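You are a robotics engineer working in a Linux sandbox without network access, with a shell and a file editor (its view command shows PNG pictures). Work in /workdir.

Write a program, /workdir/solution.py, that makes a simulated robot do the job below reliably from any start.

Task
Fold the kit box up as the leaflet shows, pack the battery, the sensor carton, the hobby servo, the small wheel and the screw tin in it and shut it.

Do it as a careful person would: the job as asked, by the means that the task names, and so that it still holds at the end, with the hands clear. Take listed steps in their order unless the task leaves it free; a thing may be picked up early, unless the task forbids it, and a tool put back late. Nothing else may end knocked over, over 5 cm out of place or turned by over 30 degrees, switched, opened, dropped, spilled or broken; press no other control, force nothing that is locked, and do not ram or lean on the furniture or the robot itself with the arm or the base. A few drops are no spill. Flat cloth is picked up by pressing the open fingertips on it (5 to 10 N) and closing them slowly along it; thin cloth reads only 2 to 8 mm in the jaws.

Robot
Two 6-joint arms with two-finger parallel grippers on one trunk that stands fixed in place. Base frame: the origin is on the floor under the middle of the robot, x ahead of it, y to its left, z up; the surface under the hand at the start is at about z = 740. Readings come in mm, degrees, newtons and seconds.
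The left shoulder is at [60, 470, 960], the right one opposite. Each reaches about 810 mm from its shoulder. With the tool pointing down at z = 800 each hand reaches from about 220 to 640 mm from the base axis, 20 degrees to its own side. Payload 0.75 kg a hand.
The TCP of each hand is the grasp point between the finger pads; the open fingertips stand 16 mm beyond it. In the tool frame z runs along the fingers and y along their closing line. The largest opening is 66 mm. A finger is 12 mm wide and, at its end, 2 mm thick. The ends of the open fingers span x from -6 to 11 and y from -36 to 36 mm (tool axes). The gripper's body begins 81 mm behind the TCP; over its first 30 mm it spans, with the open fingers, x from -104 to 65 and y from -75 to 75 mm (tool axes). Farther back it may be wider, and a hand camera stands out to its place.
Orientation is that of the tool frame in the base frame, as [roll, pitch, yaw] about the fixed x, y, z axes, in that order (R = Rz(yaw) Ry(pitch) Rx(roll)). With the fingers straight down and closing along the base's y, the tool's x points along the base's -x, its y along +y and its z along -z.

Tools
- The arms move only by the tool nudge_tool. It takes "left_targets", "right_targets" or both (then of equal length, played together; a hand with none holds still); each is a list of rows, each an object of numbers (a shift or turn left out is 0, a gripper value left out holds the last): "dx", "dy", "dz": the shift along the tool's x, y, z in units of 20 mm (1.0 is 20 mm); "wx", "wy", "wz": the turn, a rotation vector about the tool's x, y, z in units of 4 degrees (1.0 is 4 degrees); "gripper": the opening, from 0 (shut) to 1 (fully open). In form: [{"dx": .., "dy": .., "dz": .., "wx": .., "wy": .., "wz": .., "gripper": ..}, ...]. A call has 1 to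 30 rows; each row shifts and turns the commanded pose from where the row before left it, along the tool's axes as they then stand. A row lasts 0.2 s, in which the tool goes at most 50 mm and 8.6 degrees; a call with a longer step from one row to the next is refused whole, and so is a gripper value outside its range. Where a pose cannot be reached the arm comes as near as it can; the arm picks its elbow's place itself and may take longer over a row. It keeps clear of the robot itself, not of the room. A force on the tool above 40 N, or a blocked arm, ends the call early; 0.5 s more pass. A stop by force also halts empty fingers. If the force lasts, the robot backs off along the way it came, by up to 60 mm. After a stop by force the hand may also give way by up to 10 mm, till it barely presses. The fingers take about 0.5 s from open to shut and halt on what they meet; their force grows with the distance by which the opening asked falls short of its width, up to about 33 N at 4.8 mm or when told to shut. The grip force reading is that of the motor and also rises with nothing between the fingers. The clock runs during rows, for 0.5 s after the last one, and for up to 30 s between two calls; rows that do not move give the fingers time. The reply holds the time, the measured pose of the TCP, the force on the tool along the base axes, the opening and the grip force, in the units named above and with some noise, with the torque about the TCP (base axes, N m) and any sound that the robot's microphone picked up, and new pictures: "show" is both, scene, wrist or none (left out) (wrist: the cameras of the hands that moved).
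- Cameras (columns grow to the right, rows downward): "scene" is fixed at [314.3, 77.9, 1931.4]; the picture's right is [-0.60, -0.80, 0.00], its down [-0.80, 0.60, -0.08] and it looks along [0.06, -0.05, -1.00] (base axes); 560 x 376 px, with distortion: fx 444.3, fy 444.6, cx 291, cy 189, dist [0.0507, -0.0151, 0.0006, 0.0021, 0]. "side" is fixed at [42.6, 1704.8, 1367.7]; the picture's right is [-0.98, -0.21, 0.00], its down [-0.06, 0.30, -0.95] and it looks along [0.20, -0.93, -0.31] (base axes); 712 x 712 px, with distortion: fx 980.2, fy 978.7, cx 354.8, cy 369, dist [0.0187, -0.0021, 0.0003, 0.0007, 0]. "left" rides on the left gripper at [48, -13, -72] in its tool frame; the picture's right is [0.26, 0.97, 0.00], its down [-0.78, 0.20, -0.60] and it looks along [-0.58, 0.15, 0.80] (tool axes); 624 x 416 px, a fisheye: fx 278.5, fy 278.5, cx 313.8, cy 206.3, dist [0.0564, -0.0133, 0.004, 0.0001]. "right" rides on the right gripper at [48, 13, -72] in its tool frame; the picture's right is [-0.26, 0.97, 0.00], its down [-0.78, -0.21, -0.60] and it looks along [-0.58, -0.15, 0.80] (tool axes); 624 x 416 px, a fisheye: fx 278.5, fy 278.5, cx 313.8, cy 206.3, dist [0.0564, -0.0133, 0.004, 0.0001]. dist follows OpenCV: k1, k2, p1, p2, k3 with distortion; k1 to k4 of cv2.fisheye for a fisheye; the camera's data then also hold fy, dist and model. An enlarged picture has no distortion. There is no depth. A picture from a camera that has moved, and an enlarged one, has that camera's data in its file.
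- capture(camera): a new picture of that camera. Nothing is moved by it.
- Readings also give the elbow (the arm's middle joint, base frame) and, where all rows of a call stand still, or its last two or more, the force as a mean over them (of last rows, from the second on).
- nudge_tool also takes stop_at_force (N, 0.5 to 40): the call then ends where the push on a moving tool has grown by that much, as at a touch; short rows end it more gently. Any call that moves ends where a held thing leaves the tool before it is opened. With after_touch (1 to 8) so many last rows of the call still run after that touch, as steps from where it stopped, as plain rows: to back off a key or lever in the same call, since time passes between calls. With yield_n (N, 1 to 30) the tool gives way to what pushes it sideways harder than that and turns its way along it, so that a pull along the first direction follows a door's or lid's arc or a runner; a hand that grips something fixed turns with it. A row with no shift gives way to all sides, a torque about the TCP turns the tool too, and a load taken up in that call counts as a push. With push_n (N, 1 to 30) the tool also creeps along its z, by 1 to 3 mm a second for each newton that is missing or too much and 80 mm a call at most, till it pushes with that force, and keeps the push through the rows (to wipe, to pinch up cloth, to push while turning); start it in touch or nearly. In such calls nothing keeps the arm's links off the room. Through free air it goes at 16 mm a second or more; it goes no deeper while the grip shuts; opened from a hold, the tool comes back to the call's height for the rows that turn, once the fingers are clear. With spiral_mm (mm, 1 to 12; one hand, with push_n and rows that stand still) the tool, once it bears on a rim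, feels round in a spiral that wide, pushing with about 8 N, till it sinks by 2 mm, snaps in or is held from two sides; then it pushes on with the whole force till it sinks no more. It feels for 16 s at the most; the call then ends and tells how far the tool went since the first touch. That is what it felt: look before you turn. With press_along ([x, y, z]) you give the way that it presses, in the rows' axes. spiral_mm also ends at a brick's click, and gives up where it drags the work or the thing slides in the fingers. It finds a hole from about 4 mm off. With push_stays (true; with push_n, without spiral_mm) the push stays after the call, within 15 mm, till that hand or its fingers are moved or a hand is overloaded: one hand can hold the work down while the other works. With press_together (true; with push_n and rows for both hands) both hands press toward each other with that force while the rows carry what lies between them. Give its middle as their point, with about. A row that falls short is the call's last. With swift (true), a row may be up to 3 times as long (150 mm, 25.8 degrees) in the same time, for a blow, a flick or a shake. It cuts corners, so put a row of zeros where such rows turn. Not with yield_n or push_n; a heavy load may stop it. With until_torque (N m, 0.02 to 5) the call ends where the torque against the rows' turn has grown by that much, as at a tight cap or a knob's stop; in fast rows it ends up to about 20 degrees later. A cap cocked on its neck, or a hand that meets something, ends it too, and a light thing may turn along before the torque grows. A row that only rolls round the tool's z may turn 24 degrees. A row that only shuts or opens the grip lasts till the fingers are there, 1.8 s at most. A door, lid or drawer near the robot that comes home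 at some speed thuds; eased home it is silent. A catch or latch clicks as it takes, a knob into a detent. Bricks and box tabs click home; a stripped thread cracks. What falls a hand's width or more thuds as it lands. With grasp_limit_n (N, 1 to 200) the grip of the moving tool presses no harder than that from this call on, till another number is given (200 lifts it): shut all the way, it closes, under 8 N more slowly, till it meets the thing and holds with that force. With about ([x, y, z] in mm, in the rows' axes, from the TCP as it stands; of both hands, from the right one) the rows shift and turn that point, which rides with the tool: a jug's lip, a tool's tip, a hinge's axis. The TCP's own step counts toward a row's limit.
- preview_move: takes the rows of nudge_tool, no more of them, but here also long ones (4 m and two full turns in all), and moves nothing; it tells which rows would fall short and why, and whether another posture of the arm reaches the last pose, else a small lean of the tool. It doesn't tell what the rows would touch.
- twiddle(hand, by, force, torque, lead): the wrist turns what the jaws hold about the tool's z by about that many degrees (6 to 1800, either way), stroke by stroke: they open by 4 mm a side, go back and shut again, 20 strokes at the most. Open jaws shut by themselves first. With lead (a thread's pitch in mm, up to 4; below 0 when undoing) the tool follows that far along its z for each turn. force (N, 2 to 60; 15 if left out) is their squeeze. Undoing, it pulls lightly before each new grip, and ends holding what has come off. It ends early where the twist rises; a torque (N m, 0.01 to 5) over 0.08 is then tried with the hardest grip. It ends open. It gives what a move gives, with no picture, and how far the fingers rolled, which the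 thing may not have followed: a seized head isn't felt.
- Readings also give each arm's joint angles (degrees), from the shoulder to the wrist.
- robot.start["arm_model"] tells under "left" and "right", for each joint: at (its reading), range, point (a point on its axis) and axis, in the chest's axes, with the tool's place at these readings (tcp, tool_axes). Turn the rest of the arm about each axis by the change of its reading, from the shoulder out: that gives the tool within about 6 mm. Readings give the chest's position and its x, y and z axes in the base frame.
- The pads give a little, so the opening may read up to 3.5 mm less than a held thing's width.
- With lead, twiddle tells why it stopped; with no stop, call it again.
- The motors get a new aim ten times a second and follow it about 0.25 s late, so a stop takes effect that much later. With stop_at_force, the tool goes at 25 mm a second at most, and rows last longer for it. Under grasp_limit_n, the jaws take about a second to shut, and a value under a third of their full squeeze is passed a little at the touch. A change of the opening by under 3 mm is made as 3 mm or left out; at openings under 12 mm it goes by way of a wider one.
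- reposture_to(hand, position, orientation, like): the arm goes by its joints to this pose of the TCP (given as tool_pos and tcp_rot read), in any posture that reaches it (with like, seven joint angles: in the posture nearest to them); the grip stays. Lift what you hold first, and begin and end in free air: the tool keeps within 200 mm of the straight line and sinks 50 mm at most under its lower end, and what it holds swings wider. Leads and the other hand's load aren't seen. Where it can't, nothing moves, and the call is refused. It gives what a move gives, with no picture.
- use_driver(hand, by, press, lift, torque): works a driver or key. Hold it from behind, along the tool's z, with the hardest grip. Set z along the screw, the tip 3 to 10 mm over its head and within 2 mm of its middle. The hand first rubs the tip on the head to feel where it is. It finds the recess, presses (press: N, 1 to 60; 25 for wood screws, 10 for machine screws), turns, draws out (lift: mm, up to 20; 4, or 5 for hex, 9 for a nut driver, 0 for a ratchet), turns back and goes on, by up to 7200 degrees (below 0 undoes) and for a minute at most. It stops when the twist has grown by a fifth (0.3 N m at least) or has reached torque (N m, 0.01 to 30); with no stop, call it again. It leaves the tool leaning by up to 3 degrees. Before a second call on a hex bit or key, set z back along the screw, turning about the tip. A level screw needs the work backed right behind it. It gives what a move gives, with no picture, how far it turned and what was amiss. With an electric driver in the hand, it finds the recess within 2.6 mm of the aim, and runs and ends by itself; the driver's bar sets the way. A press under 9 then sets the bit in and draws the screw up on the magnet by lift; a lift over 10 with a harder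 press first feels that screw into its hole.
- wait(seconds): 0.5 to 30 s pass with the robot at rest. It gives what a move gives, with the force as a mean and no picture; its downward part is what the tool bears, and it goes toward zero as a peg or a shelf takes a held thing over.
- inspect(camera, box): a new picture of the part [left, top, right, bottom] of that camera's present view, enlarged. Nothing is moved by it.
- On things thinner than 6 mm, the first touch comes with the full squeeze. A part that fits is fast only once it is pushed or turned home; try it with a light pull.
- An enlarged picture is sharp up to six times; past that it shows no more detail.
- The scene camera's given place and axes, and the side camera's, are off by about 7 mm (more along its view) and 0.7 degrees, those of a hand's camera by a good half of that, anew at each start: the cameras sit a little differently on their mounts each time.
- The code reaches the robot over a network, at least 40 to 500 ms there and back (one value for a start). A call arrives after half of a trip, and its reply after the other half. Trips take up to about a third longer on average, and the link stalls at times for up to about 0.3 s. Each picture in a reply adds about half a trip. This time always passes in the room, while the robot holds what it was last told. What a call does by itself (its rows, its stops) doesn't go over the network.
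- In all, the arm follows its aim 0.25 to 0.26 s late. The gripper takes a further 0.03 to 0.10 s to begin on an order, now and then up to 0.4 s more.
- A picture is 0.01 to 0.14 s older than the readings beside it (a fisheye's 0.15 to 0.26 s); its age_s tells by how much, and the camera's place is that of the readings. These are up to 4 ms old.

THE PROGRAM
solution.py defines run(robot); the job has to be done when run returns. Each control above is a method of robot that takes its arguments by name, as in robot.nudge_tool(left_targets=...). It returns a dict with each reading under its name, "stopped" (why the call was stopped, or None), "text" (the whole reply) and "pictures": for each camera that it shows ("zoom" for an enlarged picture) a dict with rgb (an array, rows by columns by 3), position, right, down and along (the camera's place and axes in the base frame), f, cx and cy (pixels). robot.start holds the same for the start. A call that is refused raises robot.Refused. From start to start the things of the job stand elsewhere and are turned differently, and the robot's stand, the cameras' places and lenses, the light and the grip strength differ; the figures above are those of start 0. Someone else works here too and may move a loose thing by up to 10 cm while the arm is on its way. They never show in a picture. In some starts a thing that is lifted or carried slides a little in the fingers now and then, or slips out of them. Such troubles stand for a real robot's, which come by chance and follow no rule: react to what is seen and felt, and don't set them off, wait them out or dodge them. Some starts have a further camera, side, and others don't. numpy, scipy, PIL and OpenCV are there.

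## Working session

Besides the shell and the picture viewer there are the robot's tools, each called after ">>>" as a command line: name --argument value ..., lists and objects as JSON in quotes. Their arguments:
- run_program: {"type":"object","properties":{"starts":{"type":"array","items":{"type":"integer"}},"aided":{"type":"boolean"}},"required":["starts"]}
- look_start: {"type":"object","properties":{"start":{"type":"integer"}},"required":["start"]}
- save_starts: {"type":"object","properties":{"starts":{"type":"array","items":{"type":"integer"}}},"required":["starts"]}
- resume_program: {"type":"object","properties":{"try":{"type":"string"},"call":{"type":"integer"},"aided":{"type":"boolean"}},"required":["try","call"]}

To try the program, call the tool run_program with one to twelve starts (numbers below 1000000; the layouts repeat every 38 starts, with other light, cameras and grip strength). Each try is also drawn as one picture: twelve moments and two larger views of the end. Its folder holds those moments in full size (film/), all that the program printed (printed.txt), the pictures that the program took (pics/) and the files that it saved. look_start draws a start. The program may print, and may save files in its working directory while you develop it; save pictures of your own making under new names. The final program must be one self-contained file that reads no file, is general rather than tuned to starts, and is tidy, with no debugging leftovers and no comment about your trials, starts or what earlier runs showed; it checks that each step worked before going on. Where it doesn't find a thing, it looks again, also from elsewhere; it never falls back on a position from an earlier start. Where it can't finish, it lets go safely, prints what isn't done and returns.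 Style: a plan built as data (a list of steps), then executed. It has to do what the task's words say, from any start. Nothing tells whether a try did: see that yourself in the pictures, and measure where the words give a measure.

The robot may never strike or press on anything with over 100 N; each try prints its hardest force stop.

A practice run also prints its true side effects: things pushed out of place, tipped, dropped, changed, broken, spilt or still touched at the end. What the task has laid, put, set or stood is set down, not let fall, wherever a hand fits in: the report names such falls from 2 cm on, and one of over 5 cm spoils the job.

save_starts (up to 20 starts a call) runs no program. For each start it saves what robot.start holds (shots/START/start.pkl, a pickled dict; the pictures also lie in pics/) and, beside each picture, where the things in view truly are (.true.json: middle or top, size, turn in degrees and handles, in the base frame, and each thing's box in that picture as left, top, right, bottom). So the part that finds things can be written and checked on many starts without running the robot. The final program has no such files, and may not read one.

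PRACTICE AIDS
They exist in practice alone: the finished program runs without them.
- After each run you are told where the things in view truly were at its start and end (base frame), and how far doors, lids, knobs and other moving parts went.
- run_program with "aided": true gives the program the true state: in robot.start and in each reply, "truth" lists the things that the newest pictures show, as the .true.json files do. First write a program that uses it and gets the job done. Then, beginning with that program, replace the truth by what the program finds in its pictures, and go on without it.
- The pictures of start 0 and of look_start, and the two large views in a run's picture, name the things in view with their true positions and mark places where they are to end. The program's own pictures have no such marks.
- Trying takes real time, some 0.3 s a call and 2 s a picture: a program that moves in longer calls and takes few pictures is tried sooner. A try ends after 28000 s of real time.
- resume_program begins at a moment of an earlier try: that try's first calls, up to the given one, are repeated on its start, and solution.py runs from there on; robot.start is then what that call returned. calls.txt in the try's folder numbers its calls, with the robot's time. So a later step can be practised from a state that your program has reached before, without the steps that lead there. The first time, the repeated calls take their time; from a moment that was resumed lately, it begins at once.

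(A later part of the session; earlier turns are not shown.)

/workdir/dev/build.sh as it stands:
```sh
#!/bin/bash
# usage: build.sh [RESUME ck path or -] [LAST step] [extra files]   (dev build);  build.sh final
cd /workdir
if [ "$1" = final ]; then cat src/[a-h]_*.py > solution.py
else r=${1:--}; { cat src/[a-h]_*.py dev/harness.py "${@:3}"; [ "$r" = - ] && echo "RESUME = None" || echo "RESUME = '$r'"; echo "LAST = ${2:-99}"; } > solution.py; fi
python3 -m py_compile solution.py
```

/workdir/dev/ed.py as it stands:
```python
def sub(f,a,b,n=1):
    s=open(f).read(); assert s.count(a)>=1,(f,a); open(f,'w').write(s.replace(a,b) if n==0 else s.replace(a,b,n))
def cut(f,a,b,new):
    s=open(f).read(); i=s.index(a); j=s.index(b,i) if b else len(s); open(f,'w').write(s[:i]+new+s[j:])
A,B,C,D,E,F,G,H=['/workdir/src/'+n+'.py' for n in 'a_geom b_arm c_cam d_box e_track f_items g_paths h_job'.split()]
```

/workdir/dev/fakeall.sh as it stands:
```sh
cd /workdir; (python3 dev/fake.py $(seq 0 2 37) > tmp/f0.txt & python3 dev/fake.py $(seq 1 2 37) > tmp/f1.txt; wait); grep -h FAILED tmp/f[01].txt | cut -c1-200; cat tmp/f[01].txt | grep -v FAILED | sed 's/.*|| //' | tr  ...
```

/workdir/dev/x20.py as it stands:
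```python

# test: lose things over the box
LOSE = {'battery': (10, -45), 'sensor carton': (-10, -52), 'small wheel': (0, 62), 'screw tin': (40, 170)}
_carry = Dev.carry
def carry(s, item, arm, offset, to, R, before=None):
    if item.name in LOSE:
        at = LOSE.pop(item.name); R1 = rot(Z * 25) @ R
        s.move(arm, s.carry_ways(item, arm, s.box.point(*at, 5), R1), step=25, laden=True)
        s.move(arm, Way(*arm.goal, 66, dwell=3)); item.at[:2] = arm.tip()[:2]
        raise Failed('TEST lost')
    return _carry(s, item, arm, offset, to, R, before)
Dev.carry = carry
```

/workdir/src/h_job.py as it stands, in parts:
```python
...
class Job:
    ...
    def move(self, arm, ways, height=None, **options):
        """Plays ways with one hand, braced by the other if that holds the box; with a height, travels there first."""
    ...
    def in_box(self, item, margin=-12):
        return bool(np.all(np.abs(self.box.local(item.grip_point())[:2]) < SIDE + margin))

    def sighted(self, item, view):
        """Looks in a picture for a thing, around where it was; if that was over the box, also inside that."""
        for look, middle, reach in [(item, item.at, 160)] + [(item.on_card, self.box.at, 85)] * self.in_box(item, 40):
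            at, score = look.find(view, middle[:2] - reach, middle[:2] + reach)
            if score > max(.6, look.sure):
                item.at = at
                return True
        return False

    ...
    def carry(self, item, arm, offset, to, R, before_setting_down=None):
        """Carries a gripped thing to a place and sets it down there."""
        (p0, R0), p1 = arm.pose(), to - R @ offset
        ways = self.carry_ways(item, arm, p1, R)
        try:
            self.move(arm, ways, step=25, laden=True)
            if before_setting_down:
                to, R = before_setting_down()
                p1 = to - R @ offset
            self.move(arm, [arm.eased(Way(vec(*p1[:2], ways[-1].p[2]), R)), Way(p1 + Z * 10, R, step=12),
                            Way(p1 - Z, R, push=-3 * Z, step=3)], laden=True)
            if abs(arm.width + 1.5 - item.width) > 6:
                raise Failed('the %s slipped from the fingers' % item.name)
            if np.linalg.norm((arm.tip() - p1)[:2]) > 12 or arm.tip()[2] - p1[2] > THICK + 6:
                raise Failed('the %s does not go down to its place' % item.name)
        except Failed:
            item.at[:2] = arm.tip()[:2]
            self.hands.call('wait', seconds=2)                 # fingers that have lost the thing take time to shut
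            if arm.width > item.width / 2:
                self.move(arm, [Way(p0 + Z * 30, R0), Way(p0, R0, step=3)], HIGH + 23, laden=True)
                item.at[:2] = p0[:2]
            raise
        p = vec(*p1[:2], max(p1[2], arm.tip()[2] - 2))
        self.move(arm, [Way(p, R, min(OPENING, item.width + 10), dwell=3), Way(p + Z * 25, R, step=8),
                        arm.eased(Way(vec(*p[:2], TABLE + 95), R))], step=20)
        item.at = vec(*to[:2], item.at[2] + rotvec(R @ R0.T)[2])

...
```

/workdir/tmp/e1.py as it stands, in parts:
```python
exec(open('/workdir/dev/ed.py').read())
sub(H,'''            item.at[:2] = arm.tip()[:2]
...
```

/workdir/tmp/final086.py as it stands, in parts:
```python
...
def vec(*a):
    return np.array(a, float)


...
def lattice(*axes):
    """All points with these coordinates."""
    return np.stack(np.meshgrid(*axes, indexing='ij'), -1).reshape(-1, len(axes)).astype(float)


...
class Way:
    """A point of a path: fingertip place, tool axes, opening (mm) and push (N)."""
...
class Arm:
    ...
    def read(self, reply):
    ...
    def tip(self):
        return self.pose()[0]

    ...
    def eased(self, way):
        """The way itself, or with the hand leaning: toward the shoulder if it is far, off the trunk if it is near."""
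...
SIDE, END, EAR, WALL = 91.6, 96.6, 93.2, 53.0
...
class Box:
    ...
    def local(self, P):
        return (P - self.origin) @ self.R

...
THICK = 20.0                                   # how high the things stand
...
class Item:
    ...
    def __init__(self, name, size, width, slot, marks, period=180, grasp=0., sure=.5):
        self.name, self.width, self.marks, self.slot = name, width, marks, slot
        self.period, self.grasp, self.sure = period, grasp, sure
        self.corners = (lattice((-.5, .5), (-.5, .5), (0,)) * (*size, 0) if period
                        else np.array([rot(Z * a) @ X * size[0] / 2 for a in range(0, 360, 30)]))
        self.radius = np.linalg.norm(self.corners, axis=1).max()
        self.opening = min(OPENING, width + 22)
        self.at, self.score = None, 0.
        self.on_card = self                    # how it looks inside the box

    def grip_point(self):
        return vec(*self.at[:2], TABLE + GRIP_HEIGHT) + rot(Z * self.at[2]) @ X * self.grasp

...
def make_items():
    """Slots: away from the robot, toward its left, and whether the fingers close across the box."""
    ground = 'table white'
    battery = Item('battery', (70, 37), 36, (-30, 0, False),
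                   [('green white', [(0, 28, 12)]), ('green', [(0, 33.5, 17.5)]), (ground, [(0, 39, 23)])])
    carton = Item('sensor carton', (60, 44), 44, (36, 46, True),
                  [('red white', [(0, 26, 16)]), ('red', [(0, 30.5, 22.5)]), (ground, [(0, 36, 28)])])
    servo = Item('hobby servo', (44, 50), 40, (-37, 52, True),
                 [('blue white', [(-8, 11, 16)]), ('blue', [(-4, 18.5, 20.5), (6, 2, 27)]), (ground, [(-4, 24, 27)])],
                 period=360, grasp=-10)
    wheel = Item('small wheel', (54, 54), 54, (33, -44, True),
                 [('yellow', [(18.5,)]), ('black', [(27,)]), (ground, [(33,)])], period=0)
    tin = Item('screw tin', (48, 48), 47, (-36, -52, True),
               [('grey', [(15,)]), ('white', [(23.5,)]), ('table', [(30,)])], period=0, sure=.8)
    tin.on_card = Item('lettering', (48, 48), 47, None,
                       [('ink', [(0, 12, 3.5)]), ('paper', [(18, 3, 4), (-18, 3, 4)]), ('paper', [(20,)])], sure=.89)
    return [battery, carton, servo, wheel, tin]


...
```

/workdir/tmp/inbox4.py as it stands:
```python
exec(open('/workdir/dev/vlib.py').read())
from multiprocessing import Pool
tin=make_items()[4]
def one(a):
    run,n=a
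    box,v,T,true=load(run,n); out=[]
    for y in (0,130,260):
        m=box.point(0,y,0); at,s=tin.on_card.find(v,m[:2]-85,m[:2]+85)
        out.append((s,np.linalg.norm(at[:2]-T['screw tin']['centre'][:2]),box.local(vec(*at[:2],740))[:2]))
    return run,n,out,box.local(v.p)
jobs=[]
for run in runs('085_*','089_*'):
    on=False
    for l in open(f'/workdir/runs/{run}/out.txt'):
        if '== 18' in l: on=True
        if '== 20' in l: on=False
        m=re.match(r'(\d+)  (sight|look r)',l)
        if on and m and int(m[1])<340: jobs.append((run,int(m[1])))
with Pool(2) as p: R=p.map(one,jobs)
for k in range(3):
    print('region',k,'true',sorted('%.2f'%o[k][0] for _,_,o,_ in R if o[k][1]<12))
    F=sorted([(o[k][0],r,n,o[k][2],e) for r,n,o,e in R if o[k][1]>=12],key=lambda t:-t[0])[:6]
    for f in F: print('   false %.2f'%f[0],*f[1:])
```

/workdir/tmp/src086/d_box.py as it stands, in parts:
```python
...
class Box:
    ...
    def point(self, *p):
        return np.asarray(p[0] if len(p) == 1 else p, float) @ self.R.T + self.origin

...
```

```bash
cd /workdir; cat src/a_geom.py src/b_arm.py
```

```text
import re
from functools import partial

import cv2
import numpy as np
from scipy.optimize import least_squares
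from scipy.spatial import ConvexHull
from scipy.spatial.transform import Rotation

TABLE = 740.0
X, Y, Z = np.eye(3)


class Failed(Exception):
    """A step did not work and could not be put right."""


def vec(*a):
    return np.array(a, float)


def unit(v):
    v = np.asarray(v, float)
    return v / (np.linalg.norm(v, axis=-1, keepdims=True) + 1e-12)


def rot(w):
    """Rotation matrix of a rotation vector in degrees."""
    return cv2.Rodrigues(np.radians(np.asarray(w, float)))[0]


def rotvec(R):
    return Rotation.from_matrix(R).as_rotvec(degrees=True)


def nearest_rotation(A):
    u, _, v = np.linalg.svd(np.asarray(A, float))
    return u @ v


def sind(a):
    return np.sin(np.radians(a))


def cosd(a):
    return np.cos(np.radians(a))


def wrap(a, period=360.0):
    return (a + period / 2) % period - period / 2


def lattice(*axes):
    """All points with these coordinates."""
    return np.stack(np.meshgrid(*axes, indexing='ij'), -1).reshape(-1, len(axes)).astype(float)


def aim(fingers, camera):
    """Tool axes with the fingers along one direction and the camera on the side of another."""
    z = unit(fingers)
    x = unit(camera - np.dot(camera, z) * z)
    return np.column_stack([x, np.cross(z, x), z])


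# ---------------------------------------------------------------- the arms

JOINTS = [0, 1, 3, 4, 5, 6]
TIP = vec(3.3, 0, 16.5)                        # middle of the shut fingertips, tool axes
OPENING = 66.0
LINK_KG = vec(.8, .35, .4, .12, .65)
SAG = vec(0, .155, .125, .5, .3, 0)            # degrees that a joint gives per N m of weight
BAND = vec(.08, .08, .25, .14, .2, .14)        # degrees that a joint trails its aim ...
BAND_LOAD = vec(0, .09, .055, 0, 0, 0)         # ... and more per N m that it bears
GIVE = vec(.78, .18, .23, .65, .3, 3.)         # degrees per N m of push
WRIST = vec(3.4, 0, 216.2)                     # from the wrist to the fingertips, tool axes
STRETCH = 592.0                                # the wrist's farthest easy distance from the shoulder
FINGER = np.vstack([lattice(np.linspace(-5 - .35 * h, 5 + .3 * h, 2 + h // 14),
                            np.linspace(0, 3 + .42 * h, 2 + h // 30), (-h,)) for h in (0, 15, 32, 50)])
PALM = np.vstack([lattice((-38, 28), range(-75, 76, 25), (-88, -120)), lattice((62,), (-26, 26), (-84, -114)),
                  lattice((-118, -90, -62), (-22, 22), (-108, -132, -156)),
                  lattice((-42, 30), (-30, 30), (-160, -200, -240))])
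BERTH = 15.0                                   # what a hand keeps from the furniture where it has a choice


def solid(corners):
    """The planes of the faces of the convex body between some corners and the table."""
    return ConvexHull(np.vstack([corners, corners * (1, 1, 0) + Z * (TABLE - 50)])).equations


def gap(solids, P):
    """About how far points lie outside some solids."""
    return np.min([np.full(P.shape[:-1], 1e3)] + [(P @ faces[:, :3].T + faces[:, 3]).max(-1) for faces in solids], 0)


def room(solids, p, R, opening):
    """How far a hand keeps from some solids."""
    finger = FINGER + Y * opening / 2
    return gap(solids, p + np.vstack([PALM, finger, finger * (1, -1, 1)]) @ R.T).min()


# the part of the robot's trunk that a hand may come near
BODY = solid(np.vstack([lattice((-300, x), (-700, 700), (z,)) for x, z in ((175, 836), (135, 935))]))


class Way:
    """A point of a path: fingertip place, tool axes, opening (mm) and push (N)."""

    def __init__(self, p, R, grip=None, push=(0, 0, 0), step=None, dwell=0):
        self.p, self.R, self.grip, self.push = np.array(p, float), R, grip, np.array(push, float)
        self.step, self.dwell = step, dwell


class Arm:
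    """Kinematics of one arm, as the motors read it and as calibrated against the blank."""

    def __init__(self, name, start):
        self.name = name
        self.side = 1 if name == 'left' else -1
        model = start['arm_model'][name]
        chest, axes = np.array(start['chest position']), np.array(start['chest axes']).T
        self.home = np.array(model['at'])[JOINTS]
        self.limits = np.array(model['range'])[JOINTS]
        self.points = np.array(model['point'])[JOINTS] @ axes.T + chest
        self.axes = unit(np.array(model['axis'])[JOINTS] @ axes.T)
        self.tool = axes @ nearest_rotation(np.array(model['tool_axes']).T)
        self.tip0 = axes @ model['tcp'] + chest + self.tool @ TIP
        self.forget()
        self.read(start)
        self.aimed = self.q + self.lead(self.q, np.zeros(6))
        self.trend = np.zeros(6)
        self.push = np.zeros(3)
        self.grip = self.width
        self.goal = self.pose()
        self.furniture = [BODY]

    def forget(self):
        """Drops the calibration."""
        self.offset, self.droop, self.shift = np.zeros(6), np.zeros(6), np.zeros(3)
        self.mount, self.nudge = np.zeros(6), np.zeros(3)

    def chain(self, q):
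        """Fingertip, tool axes, and a point and the direction of each joint's axis."""
        R, t, P, A = np.eye(3), np.zeros(3), np.empty((6, 3)), np.empty((6, 3))
        for i in range(6):
            P[i], A[i] = R @ self.points[i] + t, R @ self.axes[i]
            D = rot(A[i] * (q[i] - self.home[i]))
            R, t = D @ R, D @ (t - P[i]) + P[i]
        return R @ self.tip0 + t, R @ self.tool, P, A

    def weight(self, q):
        """Torque of the arm's own weight on each joint, N m."""
        p, R, P, A = self.chain(q)
        mids = np.vstack([(P[1:5] + P[2:6]) / 2, p + R @ vec(-18, 0, -116)])
        borne = np.triu(np.ones((6, 5)), -1) * LINK_KG * 9.81e-3
        arm = (borne[:, :, None] * (mids[None] - P[:, None])).sum(1)
        return A[:, 1] * arm[:, 0] - A[:, 0] * arm[:, 1]

    def fk(self, q, true=True):
        if not true:
            return self.chain(q)[:2]
        p, R = self.chain(q + self.offset + self.droop * self.weight(q))[:2]
        return p + self.shift + self.nudge, R

    def ik(self, p, R, q, true=True):
        """Joint angles for a pose, found from q on; None if it is out of reach."""
        q = np.array(q, float)
        for _ in range(25):
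            p0, R0 = self.fk(q, true)
            miss = np.r_[p - p0, np.radians(rotvec(R @ R0.T)) * 200]
            if np.abs(miss).max() < .03:
                return q
            tip, _, P, A = self.chain(q)
            J = np.r_[np.cross(A, tip - P).T, A.T * 200]
            step = np.degrees(J.T @ np.linalg.solve(J @ J.T + np.eye(6), miss))
            q += step * min(1, 25 / np.abs(step).max())
        return None

    def lead(self, q, trend, push=np.zeros(3)):
        """How far the aim must lie beyond q to make up for weight, friction and a push."""
        load = self.weight(q)
        tip, _, P, A = self.chain(q)
        torque = np.cross(A, tip - P) @ push / 1000
        return -SAG * load + (BAND + BAND_LOAD * np.abs(load)) * trend + GIVE * torque

    def read(self, reply):
        R = Rotation.from_euler('xyz', reply[self.name + '_tcp_rot'], degrees=True).as_matrix()
        self.reading = np.array(reply[self.name + '_tool_pos'], float), R
        q = np.array(reply[self.name + '_joint angles'])[JOINTS]
        fine = self.ik(self.reading[0] + R @ TIP, R, q, true=False)
        self.q = fine if fine is not None and np.abs(fine - q).max() < 1.5 else q
        self.width = reply[self.name + '_gripper_width']
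        self.force = np.array(reply.get(self.name + '_mean force', reply[self.name + '_force']), float)

    def pose(self):
        return self.fk(self.q)

    def tip(self):
        return self.pose()[0]

    def stations(self, ways, step, berth=-3.):
        """Cuts a path into rows: joint angles, opening and push for each."""
        (p0, R0), q, grip, push = self.pose(), self.q, self.grip, self.push
        out, berth = [], min(berth, room(self.furniture, p0, R0, OPENING) - 3)
        for way in ways:
            turn = rotvec(way.R @ R0.T)
            stride = way.step or step
            n = int(np.ceil(max(np.linalg.norm(way.p - p0) / stride,
                                np.linalg.norm(turn) / min(6.5, stride * .6), 1e-3)))
            grip = grip if way.grip is None else way.grip
            for t in np.arange(1, n + 1) / n:
                p, R = p0 + t * (way.p - p0), rot(turn * t) @ R0
                if room(self.furniture, p, R, grip) < berth:
                    raise Failed('the %s hand has no room on its way to %s' % (self.name, np.round(way.p)))
                nxt = self.ik(p, R, q)
                if nxt is None or not self.allowed(nxt) or np.abs(nxt - q).max() > 30:
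                    raise Failed('the %s arm cannot reach %s' % (self.name, np.round(way.p)))
                q = nxt
                out.append((q, grip, push + t * (way.push - push)))
            out += [out[-1]] * way.dwell
            p0, R0, push = way.p, way.R, way.push
        return out

    def fits(self, ways, berth=-3.):
        try:
            return bool(self.stations(ways, 25, berth))
        except Failed:
            return False

    def easy(self, p, R):
        """Whether a pose is well within reach."""
        wrist = p - R @ WRIST - self.points[1]
        far = np.linalg.norm(wrist)
        return far < STRETCH and np.degrees(np.arccos(wrist[2] / far) - np.arccos(far / 606)) < 75

    def eased(self, way):
        """The way itself, or with the hand leaning: toward the shoulder if it is far, off the trunk if it is near."""
        axis = Y if way.p[0] < 330 and self.easy(way.p, way.R) else np.cross(Z, self.inward(way.p))
        for angle in range(0, 50, 3):
            R = rot(axis * angle) @ way.R
            if self.easy(way.p, R) and room([BODY], way.p, R, way.grip or 0) > 12:
                break
        return Way(way.p, R, way.grip, way.push, way.step, way.dwell)

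    def inward(self, p):
        """The level direction from a place to the shoulder."""
        return unit(vec(*self.points[1, :2] - p[:2], 0))

    def span(self, p):
        return np.linalg.norm(p[..., :2] - self.points[1, :2], axis=-1)

    def heading(self, p, R):
        """The compass angle of the hand's camera, counted on from the shoulder's side as the wrist turns."""
        inward = np.degrees(np.arctan2(*(p - self.points[1])[1::-1])) + 180
        return inward + wrap(np.degrees(np.arctan2(R[1, 0], R[0, 0])) - inward)

    def route(self, way, height):
        """Ways up, across at a height above the table and down to a way, as the wrist and the furniture allow."""
        p, R = self.pose()
        top = max(TABLE + height, min(p[2], way.p[2]))
        up = [Way(p + Z, R, step=.5)] if self.push.any() else []
        up += [self.eased(Way(vec(*p[:2], top), R))] if p[2] < top - 8 else []
        down = [self.eased(Way(vec(*way.p[:2], top), way.R, way.grip))] if way.p[2] < top - 8 else []
        ends, middle = [vec(min(x, 400), y, top) for x, y, _ in (p, way.p)], vec(*(p + way.p)[:2] / 2, top)
        turning, back = (self.eased(Way(a, aim(-Z, self.points[1] - a))) for a in (middle, np.mean(ends, 0)))
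        leave, enter = self.eased(Way(ends[0], R)), self.eased(Way(ends[1], way.R, way.grip))
        for berth in (min(BERTH, room(self.furniture, way.p, way.R, OPENING) - 3), -3):
            for via in ([], [turning], [leave, enter], [leave, back, enter]):
                if self.fits(up + via + down + [way], berth):
                    return up + via + down + [way]
        return up + down + [way]

    def allowed(self, q):
        return bool(np.all(q > self.limits[:, 0] + 3) and np.all(q < self.limits[:, 1] - 3))

    def row_to(self, aimed, grip):
        """The row that takes the commanded pose to these joint angles, or as far as a row goes."""
        (p0, R0), (p1, R1) = self.fk(self.aimed, False), self.fk(aimed, False)
        shift, turn = R0.T @ (p1 - R1 @ TIP - p0 + R0 @ TIP), rotvec(R0.T @ R1)
        over = max(np.linalg.norm(shift) / 49, np.linalg.norm(turn) / 8.4)
        if over > 1:
            return self.row_to(self.aimed + (aimed - self.aimed) * .95 / over, grip)
        self.aimed, self.grip = aimed, grip
        values = np.r_[shift / 20, turn / 4, np.clip(grip / OPENING, 0, 1)]
        return dict(zip(('dx', 'dy', 'dz', 'wx', 'wy', 'wz', 'gripper'), map(float, values)))


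class Hands:
    """Moves the two arms along paths of their true fingertips."""

    def __init__(self, robot):
        self.robot = robot
        self.left, self.right = Arm('left', robot.start), Arm('right', robot.start)
        self.arms = self.left, self.right
        self.reply, self.clicks = robot.start, 0

    def call(self, tool, **args):
        try:
            reply = getattr(self.robot, tool)(**args)
        except self.robot.Refused as refusal:
            raise Failed('the robot refused: %s' % refusal) from refusal
        if 'left_tool_pos' in reply:
            self.reply = reply
            self.clicks += str(reply.get('heard')).count('click')
            for arm in self.arms:
                arm.read(reply)
        return reply

    def play(self, tracks, laden=False, **options):
        """Plays lists of stations. Card that slips from the fingers ends a call, but not the path."""
        n, first = max(map(len, tracks.values())), 0
        while first < n:
            rows = {}
            for arm, track in tracks.items():
                rows[arm.name + '_targets'], last = [], arm.q if not first else track[min(first, len(track)) - 1][0]
                for i in range(first, min(n, first + 30)):
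                    q, grip, arm.push = track[min(i, len(track) - 1)]
                    arm.trend, last = np.clip(arm.trend + (q - last) / .1, -1, 1), q
                    rows[arm.name + '_targets'].append(arm.row_to(q + arm.lead(q, arm.trend, arm.push), grip))
            extra = {k: v for k, v in options.items() if k != 'show' or first + 30 >= n}
            reply = self.call('nudge_tool', **rows, **extra)
            stop = reply['stopped'] or any('out of reach' in key for key in reply) and 'a hand fell short of its way'
            if stop:
                for arm in tracks:
                    arm.trend, arm.push = np.zeros(6), np.zeros(3)
                    arm.aimed = arm.q + arm.lead(arm.q, arm.trend)
                slip = re.search(r'row (\d+).*left the tool', stop)
                if laden or not slip:
                    raise Failed(stop)
            first += max(1, int(slip[1]) - 1) if stop else 30

    def move(self, paths, step=35, brace=None, **options):
        """paths: for each arm a Way or a list of them; step: mm a row; brace: a hand that pushes against them."""
        paths = {arm: ways if isinstance(ways, list) else [ways] for arm, ways in paths.items()}
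        tracks = {arm: arm.stations(ways, step) for arm, ways in paths.items()}
        if brace:
            track, = tracks.values()
            tracks[brace] = [(brace.q, brace.grip, vec(*-.6 * push[:2], brace.push[2])) for _, _, push in track]
        for arm, ways in paths.items():
            arm.goal = ways[-1].p, ways[-1].R
        self.play(tracks, **options)

    def swing(self, arm, p, R, like):
        """Goes by the joints to a pose in the posture near 'like'; the commanded pose is then exactly known."""
        q = arm.ik(p, R, like)
        if q is None or not arm.allowed(q):
            raise Failed('the %s arm cannot reach %s' % (arm.name, np.round(p)))
        arm.trend, arm.push = np.sign(q - arm.q), np.zeros(3)
        aimed = q + arm.lead(q, arm.trend)
        tip, axes = arm.fk(aimed, False)
        self.call('reposture_to', hand=arm.name, position=list(map(float, tip - axes @ TIP)),
                  orientation=list(map(float, Rotation.from_matrix(axes).as_euler('xyz', degrees=True))),
                  like=list(map(float, np.insert(aimed, 2, 0))))
        arm.aimed, arm.goal = aimed, (np.array(p, float), R)
```

```bash
cd /workdir; cat > tmp/p1.py <<'EOF'
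exec(open('/workdir/dev/ed.py').read())
sub(H,'''        """Looks in a picture for a thing, around where it was; if that was over the box, also inside that."""
        for look, middle, reach in [(item, item.at, 160)] + [(item.on_card, self.box.at, 85)] * self.in_box(item, 40):
''','''        """Looks in a picture for a thing, around where it was; if that was near the box, also on its floor and lid."""
        card = [p for p in self.box.point(lattice((0,), (0, 130, 260), (0,))) if np.hypot(*(p - item.at)[:2]) < 170]
        for look, middle, reach in [(item, item.at, 160)] + [(item.on_card, p, 85) for p in card]:
''')
sub(F,'''sure=.89)''','''sure=.92)''')
sub(F,'''# how it looks inside the box''','''# how it looks when it lies on the box''')
sub(H,'''            self.move(arm, [arm.eased(Way(vec(*p1[:2], ways[-1].p[2]), R)), Way(p1 + Z * 10, R, step=12),
                            Way(p1 - Z, R, push=-3 * Z, step=3)], laden=True)
''','''            self.move(arm, [arm.eased(Way(vec(*p1[:2], ways[-1].p[2]), R)), Way(p1 + Z * (THICK + 8), R, step=12),
                            Way(p1 + Z * 10, R, step=5)], laden=True)
            if arm.tip()[2] - p1[2] < 15:                      # else it already rests on something
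                self.move(arm, Way(p1 - Z, R, push=-3 * Z, step=3), laden=True)
''')
EOF
python3 tmp/p1.py; grep -n "def in_box" -A3 src/h_job.py; grep -n "in_box(" src/*.py; grep -n "def point" -A8 src/d_box.py; OMP_NUM_THREADS=1 timeout 500 python3 tmp/inbox4.py
```

```text
230:    def in_box(self, item, margin=-12):
231-        return bool(np.all(np.abs(self.box.local(item.grip_point())[:2]) < SIDE + margin))
232-
233-    def sighted(self, item, view):
src/h_job.py:230:    def in_box(self, item, margin=-12):
src/h_job.py:639:        if self.in_box(item):
src/h_job.py:651:        if not (self.sighted(item, self.view(arm, Way(*arm.goal), 95)) and self.in_box(item)):
89:    def point(self, *p):
90-        return np.asarray(p[0] if len(p) == 1 else p, float) @ self.R.T + self.origin
91-
92-    def local(self, P):
93-        return (P - self.origin) @ self.R
94-
95-    def moved(self, at):
96-        other = Box(*at)
97-        other.fold, other.loose = dict(self.fold), self.loose
region 0 true ['0.95', '0.95', '0.96', '0.96', '0.96', '0.96', '0.96', '0.96', '0.96', '0.96', '0.96']
   false 0.89 089_start116 336 [36.8 87.5] [ 42.2 218.2 277.4]
   false 0.89 089_start116 327 [36.8 87.5] [ 42.  217.2 277.5]
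   false 0.88 085_start129 265 [-68.  107.6] [-117.8  299.2  198.3]
   false 0.87 089_start116 305 [54.5 26. ] [ 25.8 103.9 153.7]
   false 0.87 085_start139 229 [11.9 47.3] [ 35.6 431.8 147.5]
   false 0.86 085_start124 246 [10.4 46.1] [ 61.9 445.  151.5]
region 1 true ['0.95', '0.95', '0.96', '0.96', '0.96', '0.96', '0.96', '0.96', '0.96', '0.96', '0.97', '0.97', '0.97']
   false 0.89 085_start143 228 [-52.6 110.8] [129.9 414.7 151.8]
   false 0.89 085_start129 265 [-67.2 107.5] [-117.8  299.2  198.3]
   false 0.89 085_start118 237 [-46.5 110.7] [123.6 414.8 193.8]
   false 0.88 085_start129 261 [-45.1 104.3] [-88.9 265.7 198. ]
   false 0.87 085_start139 229 [ 33.5 106.8] [ 35.6 431.8 147.5]
   false 0.87 085_start121 250 [-50.2 105.4] [-114.3  280.1  198.4]
region 2 true ['0.00', '0.97', '0.97']
   false 0.85 085_start127 283 [-69.4 299.6] [164.8 467.8 155.4]
   false 0.85 089_start116 326 [-56.1 193.2] [ 85.4 194.3 197.9]
   false 0.85 089_start116 304 [-77.7 294.5] [ 55.1 107.  200.2]
   false 0.85 085_start127 282 [-69.3 239.6] [189.2 452.7 193.2]
   false 0.84 089_start116 335 [-62.1 194.1] [ 81.4 195.7 200.6]
   false 0.84 085_start116 224 [-68.6 292.8] [168.1 434.8 197.2]
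```

```bash
cd /workdir; cat > tmp/p2.py <<'EOF'
exec(open('/workdir/dev/ed.py').read())
sub(H,'''    def in_box(self, item, margin=-12):
        return bool(np.all(np.abs(self.box.local(item.grip_point())[:2]) < SIDE + margin))''','''    def in_box(self, item):
        return bool(np.all(np.abs(self.box.local(item.grip_point())[:2]) < SIDE - 12))''')
EOF
python3 tmp/p2.py; dev/build.sh; time bash dev/fakeall.sh; dev/build.sh 085_start116/ck_190.pkl 99 dev/x20.py
```

```text
     37 fold down the inner wall: gap 10
      1 fold down the inner wall: gap 11
     38 fold up the far side: gap 13
     38 fold up the far wing: gap 14
moves 68
real	4m51.307s
user	9m25.218s
sys	0m0.899s
```

>>> resume_program --try "085_start116" --call 190 --aided true

```text
start 116: the program ran to its end; ended at 1162 s after 156 calls; force stops 0; side effects: kit battery was dropped, not set down; kit sensor was dropped, not set down; kit wheel was dropped, not set down; battery was let fall 6 cm into its place; sensor carton was let fall 5 cm into its place; small wheel was let fall 7 cm into its place; picture: runs/090_start116/film.png
truly, at the start (base frame, mm): kit box middle [428.0, 11.0, 741.0], turned -176.0 degrees; battery middle [359.0, 316.0, 749.0], turned -76.0 degrees; kit box inside top [428.0, 9.0, 743.0], turned -176.0 degrees; sensor carton middle [464.0, 290.0, 750.0], turned -102.0 degrees; hobby servo middle [284.0, 198.0, 750.0], turned -166.0 degrees; small wheel middle [283.0, -407.0, 750.0], turned 140.0 degrees; screw tin middle [374.0, -395.0, 750.0], turned 94.0 degrees; kit box right back ear middle [318.0, -120.0, 741.0], turned to 0.0 degrees (shut 90.0, open 0.0); kit box right lid wing middle [337.0, -241.0, 741.0], turned to 0.0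 degrees (shut 90.0, open 0.0); kit box right front ear middle [302.0, 125.0, 741.0], turned to -0.0 degrees (shut 90.0, open 0.0); kit box back wall middle [436.0, -112.0, 741.0], turned to -0.0 degrees (shut 90.0, open 0.0); kit box front wall middle [419.0, 134.0, 741.0], turned to -0.0 degrees (shut 90.0, open 0.0); kit box wall top middle [417.0, 163.0, 741.0], turned to -0.0 degrees (shut 90.0, open 0.0); kit box right side middle [310.0, 3.0, 741.0], turned to 0.0 degrees (shut 90.0, open 0.0); kit box lid middle [444.0, -230.0, 741.0], turned to 0.0 degrees (shut 90.0, open 0.0); kit box inner wall middle [415.0, 193.0, 741.0], turned to -0.0 degrees (shut 90.0, open 0.0)
truly, at the end (base frame, mm): kit box middle [411.0, 38.0, 741.0], turned 179.0 degrees; battery middle [398.0, 82.0, 752.0], turned 23.0 degrees; kit box inside top [411.0, 37.0, 743.0], turned 179.0 degrees; sensor carton middle [451.0, 82.0, 765.0], turned -77.0 degrees; hobby servo middle [373.0, 83.0, 772.0], turned 179.0 degrees; small wheel middle [441.0, -16.0, 753.0], turned -113.0 degrees; screw tin middle [375.0, -22.0, 753.0], turned -121.0 degrees; kit box wall top middle [412.0, 132.0, 794.0], turned to 94.5 degrees (shut 90.0, open 0.0); kit box front wall middle [412.0, 135.0, 768.0], turned to 89.5 degrees (shut 90.0, open 0.0); kit box inner wall middle [412.0, 128.0, 768.0], turned to 84.7 degrees (shut 90.0, open 0.0); kit box lid flap middle [412.0, 123.0, 766.0], turned to 85.5 degrees (shut 90.0, open 0.0); kit box lid middle [411.0, 31.0, 791.0], turned to 94.3 degrees (shut 90.0, open 0.0); kit box right side middle [320.0, 40.0, 768.0], turned to 91.2 degrees (shut 90.0, open 0.0); kit box right lid wing middle [326.0, 35.0, 770.0], turned to 95.0 degrees (shut 90.0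, open 0.0); kit box left side middle [502.0, 37.0, 768.0], turned to 91.3 degrees (shut 90.0, open 0.0); kit box back wall middle [409.0, -59.0, 768.0], turned to 87.8 degrees (shut 90.0, open 0.0)
truly, parts that move: kit box right back ear turns from 90 (shut) to 0 (open) degrees: 0 at the start, 0 to 90.7 on the way, 89.5 at the end; kit box right lid wing turns from 90 (shut) to 0 (open) degrees: 0 at the start, 0 to 95.2 on the way, 95 at the end; kit box right front ear turns from 90 (shut) to 0 (open) degrees: -0 at the start, -0 to 89.6 on the way, 89.6 at the end; kit box back wall turns from 90 (shut) to 0 (open) degrees: -0 at the start, -0 to 90.5 on the way, 87.8 at the end; kit box front wall turns from 90 (shut) to 0 (open) degrees: -0 at the start, -0 to 90.5 on the way, 89.5 at the end; kit box wall top turns from 90 (shut) to 0 (open) degrees: -0 at the start, -0 to 94.6 on the way, 94.5 at the end; kit box right side turns from 90 (shut) to 0 (open) degrees: 0 at the start, 0 to 91.3 on the way, 91.2 at the end; kit box lid turns from 90 (shut) to 0 (open) degrees: 0 at the start, -2.7 to 94.3 on the way, 94.3 at the end
Trouble trying to pack the battery: TEST lost
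Trouble trying to pack the sensor carton: TEST lost
Trouble trying to pack the hobby servo: stopped in row 22 (left hand): the held thing left the tool; the commanded pose is now the measured one
Trouble trying to pack the hobby servo: stopped in row 12 (left hand): the held thing left the tool; the commanded pose is now the measured one
Trouble trying to pack the small wheel: TEST lost
Trouble trying to pack the screw tin: TEST lost
```

View /workdir/runs/090_start116/film.png

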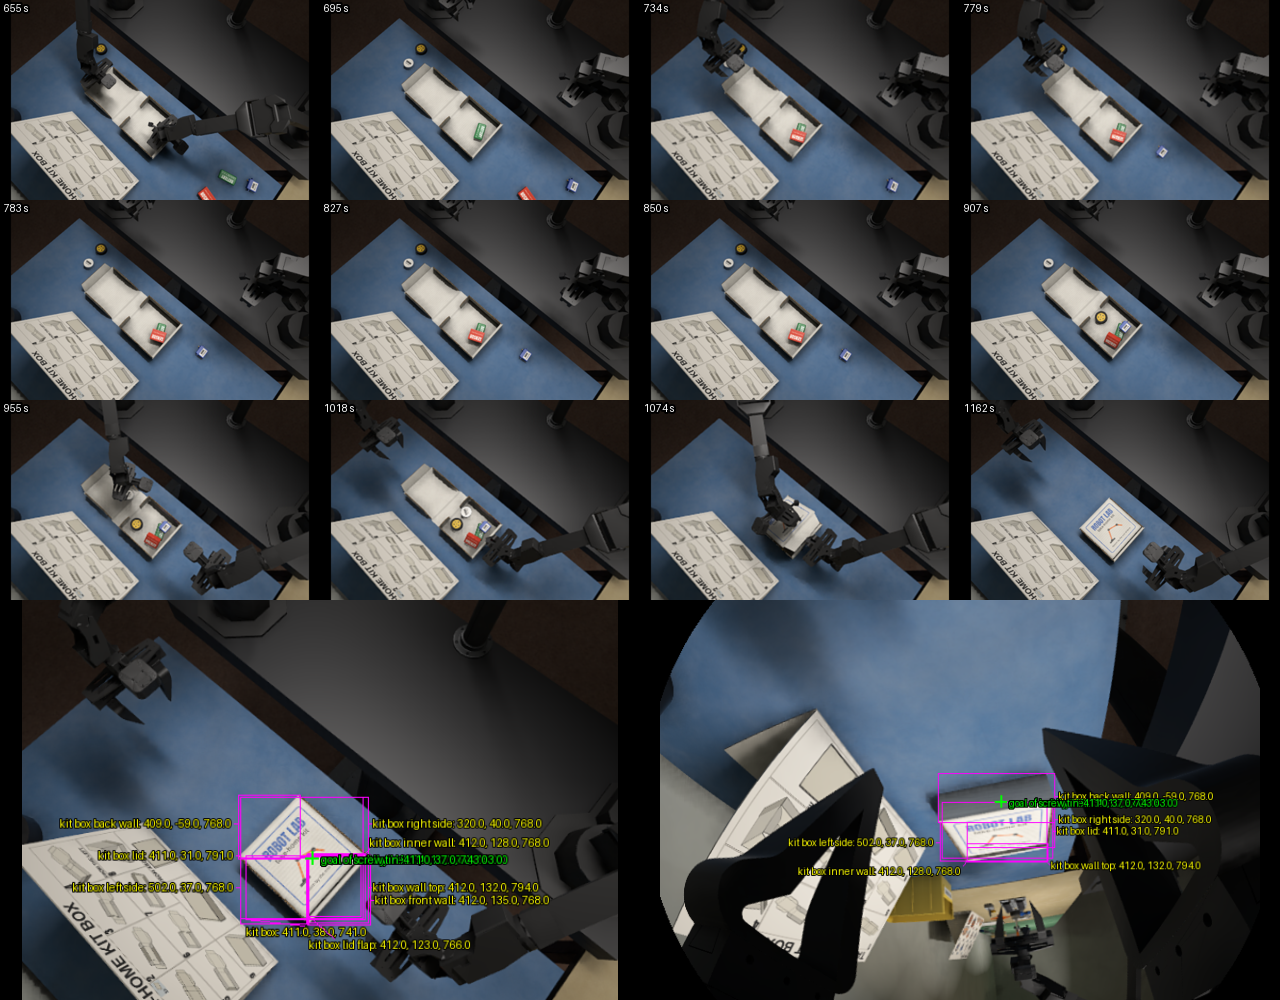

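```bash
cd /workdir; grep -v "^ *$" runs/090_start116/out.txt | cut -c1-230 | sed -n 1,200p
```

```text
190 == 15 pack the battery t=658
192  look l [407.8  20.7 179. ] err [ 2.8 -4.3 -0. ] share 0.83/1   | 
193  look r [406.4  19.5 178.9] err [ 1.4 -5.5 -0.1] share 0.92/1   | 
194  sight battery True [358. 391. 104.] 0.87  [353.0, 394.0, 749.0]
195  sight battery True [359. 391. 104.] 0.89  [353.0, 394.0, 749.0]
197    miss [ 0.   1.5 -1. ] l [  55 -369    4] F[2 0 1] w36 | r [ -1 301 149] F[-2 -1  0] w66
199 TROUBLE TEST lost ['pack', 'carry']
199    at l [ 10 -44  78] F[ 3 -3  0] w66 | r [ -1 301 149] F[-2 -1  0] w66
200   peek trouble front=90 top=81 inner=98 flap=65 Rs=91 Rbe=91 Ls=91 Lbe=88
204   found again [406.4  19.5 178.9]
205  look r [404.4  19.9 179.4] err [-0.6 -5.1  0.4] share 0.92/1   | 
206  sight battery True [395.3  62.8  24. ] 0.91 in [394.0, 67.0, 752.0]
206 == 16 pack the sensor carton t=708
207  look r [406.3  19.7 178.9] err [ 1.3 -5.3 -0.1] share 0.92/1   | 
208  sight sensor carton True [470. 370.  77.] 0.93  [464.0, 375.0, 750.0]
209  sight sensor carton True [471.  370.   75.5] 0.94  [464.0, 375.0, 750.0]
211    miss [-0.2 -0.4 -0.2] l [ -58 -352    4] F[0 0 4] w42 | r [ -1 300 151] F[1 1 0] w66
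213 TROUBLE TEST lost ['pack', 'carry']
213    at l [ -9 -53  79] F[ 4 -4  0] w66 | r [ -1 300 151] F[0 0 0] w66
214   peek trouble front=90 top=81 inner=98 flap=65 Rs=91 Rbe=91 Ls=91 Lbe=88
218   found again [406.3  19.7 178.9]
219  look r [406.9  19.6 178.9] err [ 1.9 -5.4 -0.1] share 0.89/1   | 
220  sight sensor carton True [431.8  59.3  24. ] 0.78 in [416.0, 76.0, 772.0]
220 == 17 pack the hobby servo t=750
221  look r [406.   19.5 178.9] err [ 1.  -5.5 -0.1] share 0.89/1   | 
222  sight hobby servo True [319. 480. 283.] 0.89  [313.0, 483.0, 750.0]
223  sight hobby servo True [320.  480.  281.5] 0.88  [313.0, 483.0, 750.0]
225    miss [ 1.4 -0.1 -0.2] l [  98 -469    4] F[2 0 1] w39 | r [ -1 301 150] F[1 0 0] w66
227 TROUBLE stopped in row 22 (left hand): the held thing left the tool; the commanded pose is now the measured one ['pack', 'carry', 'carry', 'move', 'move', 'move', 'play']
227    at l [  59 -197   56] F[0 0 0] w0 | r [ -1 301 150] F[1 0 0] w66
228   peek trouble front=90 top=81 inner=98 flap=65 Rs=91 Rw=95 Lw=96
232   found again [406.   19.5 178.9]
233  look r [403.8  19.6 179.4] err [-1.2 -5.4  0.4] share 0.87/1   | 
234  sight hobby servo True [346.6 247.7 272. ] 0.90  [342.0, 252.0, 750.0]
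235  sight hobby servo True [346.6 247.7 270.5] 0.86  [342.0, 252.0, 750.0]
237    miss [ 0.8 -1.  -1.1] l [  61 -239    3] F[0 0 2] w39 | r [ -1 301 151] F[1 0 0] w66
239  look r [406.2  19.8 178.9] err [ 1.2 -5.2 -0.1] share 0.76/1   | 
242 TROUBLE stopped in row 12 (left hand): the held thing left the tool; the commanded pose is now the measured one ['pack', 'carry', 'carry', 'move', 'move', 'move', 'play']
242    at l [  65 -240   28] F[0 0 1] w18 | r [ -1 301 150] F[-1  0  0] w66
243   peek trouble front=90 top=81 inner=98 flap=65 Rs=91 Rw=95 Lw=96
247   found again [406.2  19.8 178.9]
248  look r [406.9  19.8 178.9] err [ 1.9 -5.2 -0.1] share 0.85/1   | 
249  sight hobby servo False [376.6  71.4 270.5] 0.12 in [342.0, 271.0, 750.0]
250  sight hobby servo False [376.6  71.4 270.5] 0.09 in [342.0, 271.0, 750.0]
254  item hobby servo [347.  267.  273.5] 0.80 true [342.0, 271.0, 750.0] -176.0
255  sight hobby servo True [347.  266.  273.5] 0.90  [342.0, 271.0, 750.0]
256  sight hobby servo True [347.  267.  273.5] 0.87  [342.0, 271.0, 750.0]
258    miss [-0.2  0.6  0.8] l [  65 -255    5] F[0 1 2] w39 | r [ 95 401 251] F[1 0 0] w66
260  look r [405.8  16.9 179. ] err [ 0.8 -8.1 -0. ] share 0.75/1   | 
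263  sight hobby servo True [372.7  39.1  89.5] 0.77 in [368.0, 69.0, 772.0]
263 == 18 pack the small wheel t=878
264  look l [407.5  20.3 179. ] err [ 2.5 -4.7 -0. ] share 0.85/1   | 
265  sight small wheel True [ 283. -410.    0.] 0.89  [283.0, -407.0, 750.0]
266  sight small wheel True [ 284. -409.    0.] 0.89  [283.0, -407.0, 750.0]
268    miss [ 1.  -0.  -0.5] l [   3 -257  150] F[-3  1  0] w66 | r [117 431   4] F[2 1 3] w53
270 TROUBLE TEST lost ['pack', 'carry']
270    at l [   4 -257  150] F[-2  1  0] w66 | r [ 0 61 78] F[2 3 0] w66
271   peek trouble front=90 top=81 inner=98 Rs=91 Rbe=91 Ls=91 Lbe=88
275   found again [407.5  20.3 179. ]
276  look l [407.6  20.2 178.8] err [ 2.6 -4.8 -0.2] share 0.82/1   | 
277  sight small wheel True [405.4 -37.6   0. ] 0.85 in [402.0, -36.0, 753.0]
278  sight small wheel True [404.4 -35.6   0. ] 0.84 in [402.0, -36.0, 753.0]
280    miss [-1.8 -1.7  1. ] l [   1 -259  152] F[ 1 -1  0] w66 | r [ 0 54  6] F[3 3 0] w52
282  look l [408.1  19.7 179. ] err [ 3.1 -5.3 -0. ] share 0.80/1   | 
284    miss [ 2.2  1.2 -2.1] l [   0 -260  152] F[ 1 -1  1] w66 | r [-31  50   4] F[1 2 5] w52
286  sight small wheel True [440.2 -31.4   0. ] 0.83 in [437.0, -30.0, 753.0]
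286 == 19 pack the screw tin t=938
287  look l [409.2  20.1 179.1] err [ 3.2 -4.9  0.1] share 0.80/1   | 
288  sight screw tin True [ 374. -398.    0.] 0.96 0.97  [374.0, -395.0, 750.0]
289  sight screw tin True [ 376. -397.    0.] 0.96 0.97  [374.0, -395.0, 750.0]
291    miss [-0.5  0.5 -0.1] l [  -1 -259  152] F[1 0 0] w66 | r [ 26 418   4] F[-1  1  5] w46
293 TROUBLE TEST lost ['pack', 'carry']
293    at l [  -1 -259  152] F[1 0 0] w66 | r [ 41 169  79] F[1 0 1] w66
294   peek trouble top=81 flap=65 Rs=91 Rbe=91 Rw=95 Lbe=88 Lw=96
298   found again [409.2  20.1 179.1]
299  look l [408.5  20.1 179. ] err [ 2.5 -4.9 -0. ] share 0.79/1   | 
300  sight screw tin True [ 368.1 -149.9   16. ] 0.48 0.96  [364.0, -146.0, 753.0]
301  sight screw tin True [ 368.1 -149.9   16. ] 0.55 0.96  [364.0, -146.0, 753.0]
303    miss [0.1 0.1 0.5] l [  -1 -260  150] F[ 1 -1  0] w66 | r [ 37 171   5] F[0 0 5] w46
305  look l [409.2  20.3 179.2] err [ 3.2 -4.7  0.2] share 0.83/1   | 
307    miss [-0.1  1.3 -0.9] l [  -1 -259  150] F[1 0 1] w66 | r [36 58  5] F[3 3 3] w46
309  sight screw tin True [375.2 -36.7  61. ] 0.18 0.96 in [371.0, -35.0, 753.0]
309 == 20 shut the lid t=997
310,311  look r [407.5  18.  179. ] err [ 1.5 -7.  -0. ] share 0.79/2 s243 back=-0(0) lid=1(-0) | front=90 top=81 inner=98 flap=65 Rs=91 Rbe=91 Rw=95 Ls=91 Lw=96
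312  look l [408.6  18.5 179.4] err [ 2.6 -6.5  0.4] share 0.78/1   | 
314    miss [3.4 0.1 1.9] l [  3 -89  60] F[ 1 -2 25] w0 | r [  2 378 190] F[0 1 1] w66
315    miss [ 1.9 -0.4 -1.1] l [  3 -89  59] F[ 0  0 27] w0 | r [  2 332  22] F[ 0 -2  2] w4
319,320  look r [409.1  18.6 179.2] err [ 2.1 -6.4 -0.8] share 0.76/2 s252 back=9(9) lid=-3(?) | front=90 top=94 inner=85 back=9 flap=66 Rs=91 Rbe=91 Rw=95 Ls=91 Lbe=88
323    miss [1.  1.2 1. ] l [  4 -89  59] F[-2  1 26] w0 | r [  1 -35 150] F[3 3 1] w1
326,327  look r [409.3  17.4 179.4] err [ 2.3 -7.6 -0.6] share 0.65/18 s163 back=44(44) lid=29(28) | front=90 top=94 inner=85 back=44 lid=28 flap=66 Rs=91 Rbe=91 Rw=95 Ls=91 Lbe=89
330    miss [ 4.  -1.2 -1.9] l [  4 -90  59] F[-2  1 26] w0 | r [ 4 78 68] F[2 3 2] w65
332    miss [ 3.3 -0.9 -2.1] l [   0 -136   83] F[-4  2 -2] w0 | r [ 3 71 62] F[3 3 2] w62
333  look l [409.9  21.6 179.7] err [ 2.9 -5.4 -0.3] share 0.79/1   | 
334   GAP 104 lid=65(64)
336    miss [ 9.4 14.   6.7] l [  9 -51  71] F[-1 -3  5] w43 | r [ 5 70 62] F[0 4 3] w63
338    miss [ 2.4 -2.  -2. ] l [  2 -78  54] F[ 4 -3  3] w56 | r [ 9 62 63] F[2 2 1] w62
341  look l [412.1  33.3 179.2] err [ 1.1 -4.7  0.2] share 0.80/9   | 
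342   GAP 54 lid=78(94)
343,344  look r [412.   31.9 178.7] err [ 1.  -6.1 -0.3] share 0.71/2 s193 back=102(?) lid=78(94) | front=90 top=94 inner=85 lid=94 flap=86 Rs=91 Rw=95 Ls=91 Lw=96
345   peek trouble front=90 top=94 inner=85 lid=94 flap=86 Rs=91 Rw=95 Ls=91 Lw=96
346 DONE t=1162
```

```bash
cd /workdir; dev/build.sh final; awk 'length>120' solution.py | wc -l; python3 -m pyflakes solution.py 2>/dev/null; wc solution.py; cp solution.py tmp/final091.py; rm -rf tmp/src091; cp -r src tmp/src091; ls runs | sed 's/.*_start//' | sort -n | uniq | tr '\n' ' '
```

```text
0
  2224  15115 112124 solution.py
0 1 2 3 4 5 6 7 8 9 10 11 12 14 15 16 17 18 19 20 21 22 23 24 25 26 27 28 29 30 31 32 33 34 35 36 37 40 43 45 47 49 51 76 77 79 81 82 84 92 93 112 116 118 121 123 124 127 128 129 132 139 141 143 200 201 202 203 204 205 206 207 208 209 210 217 
```

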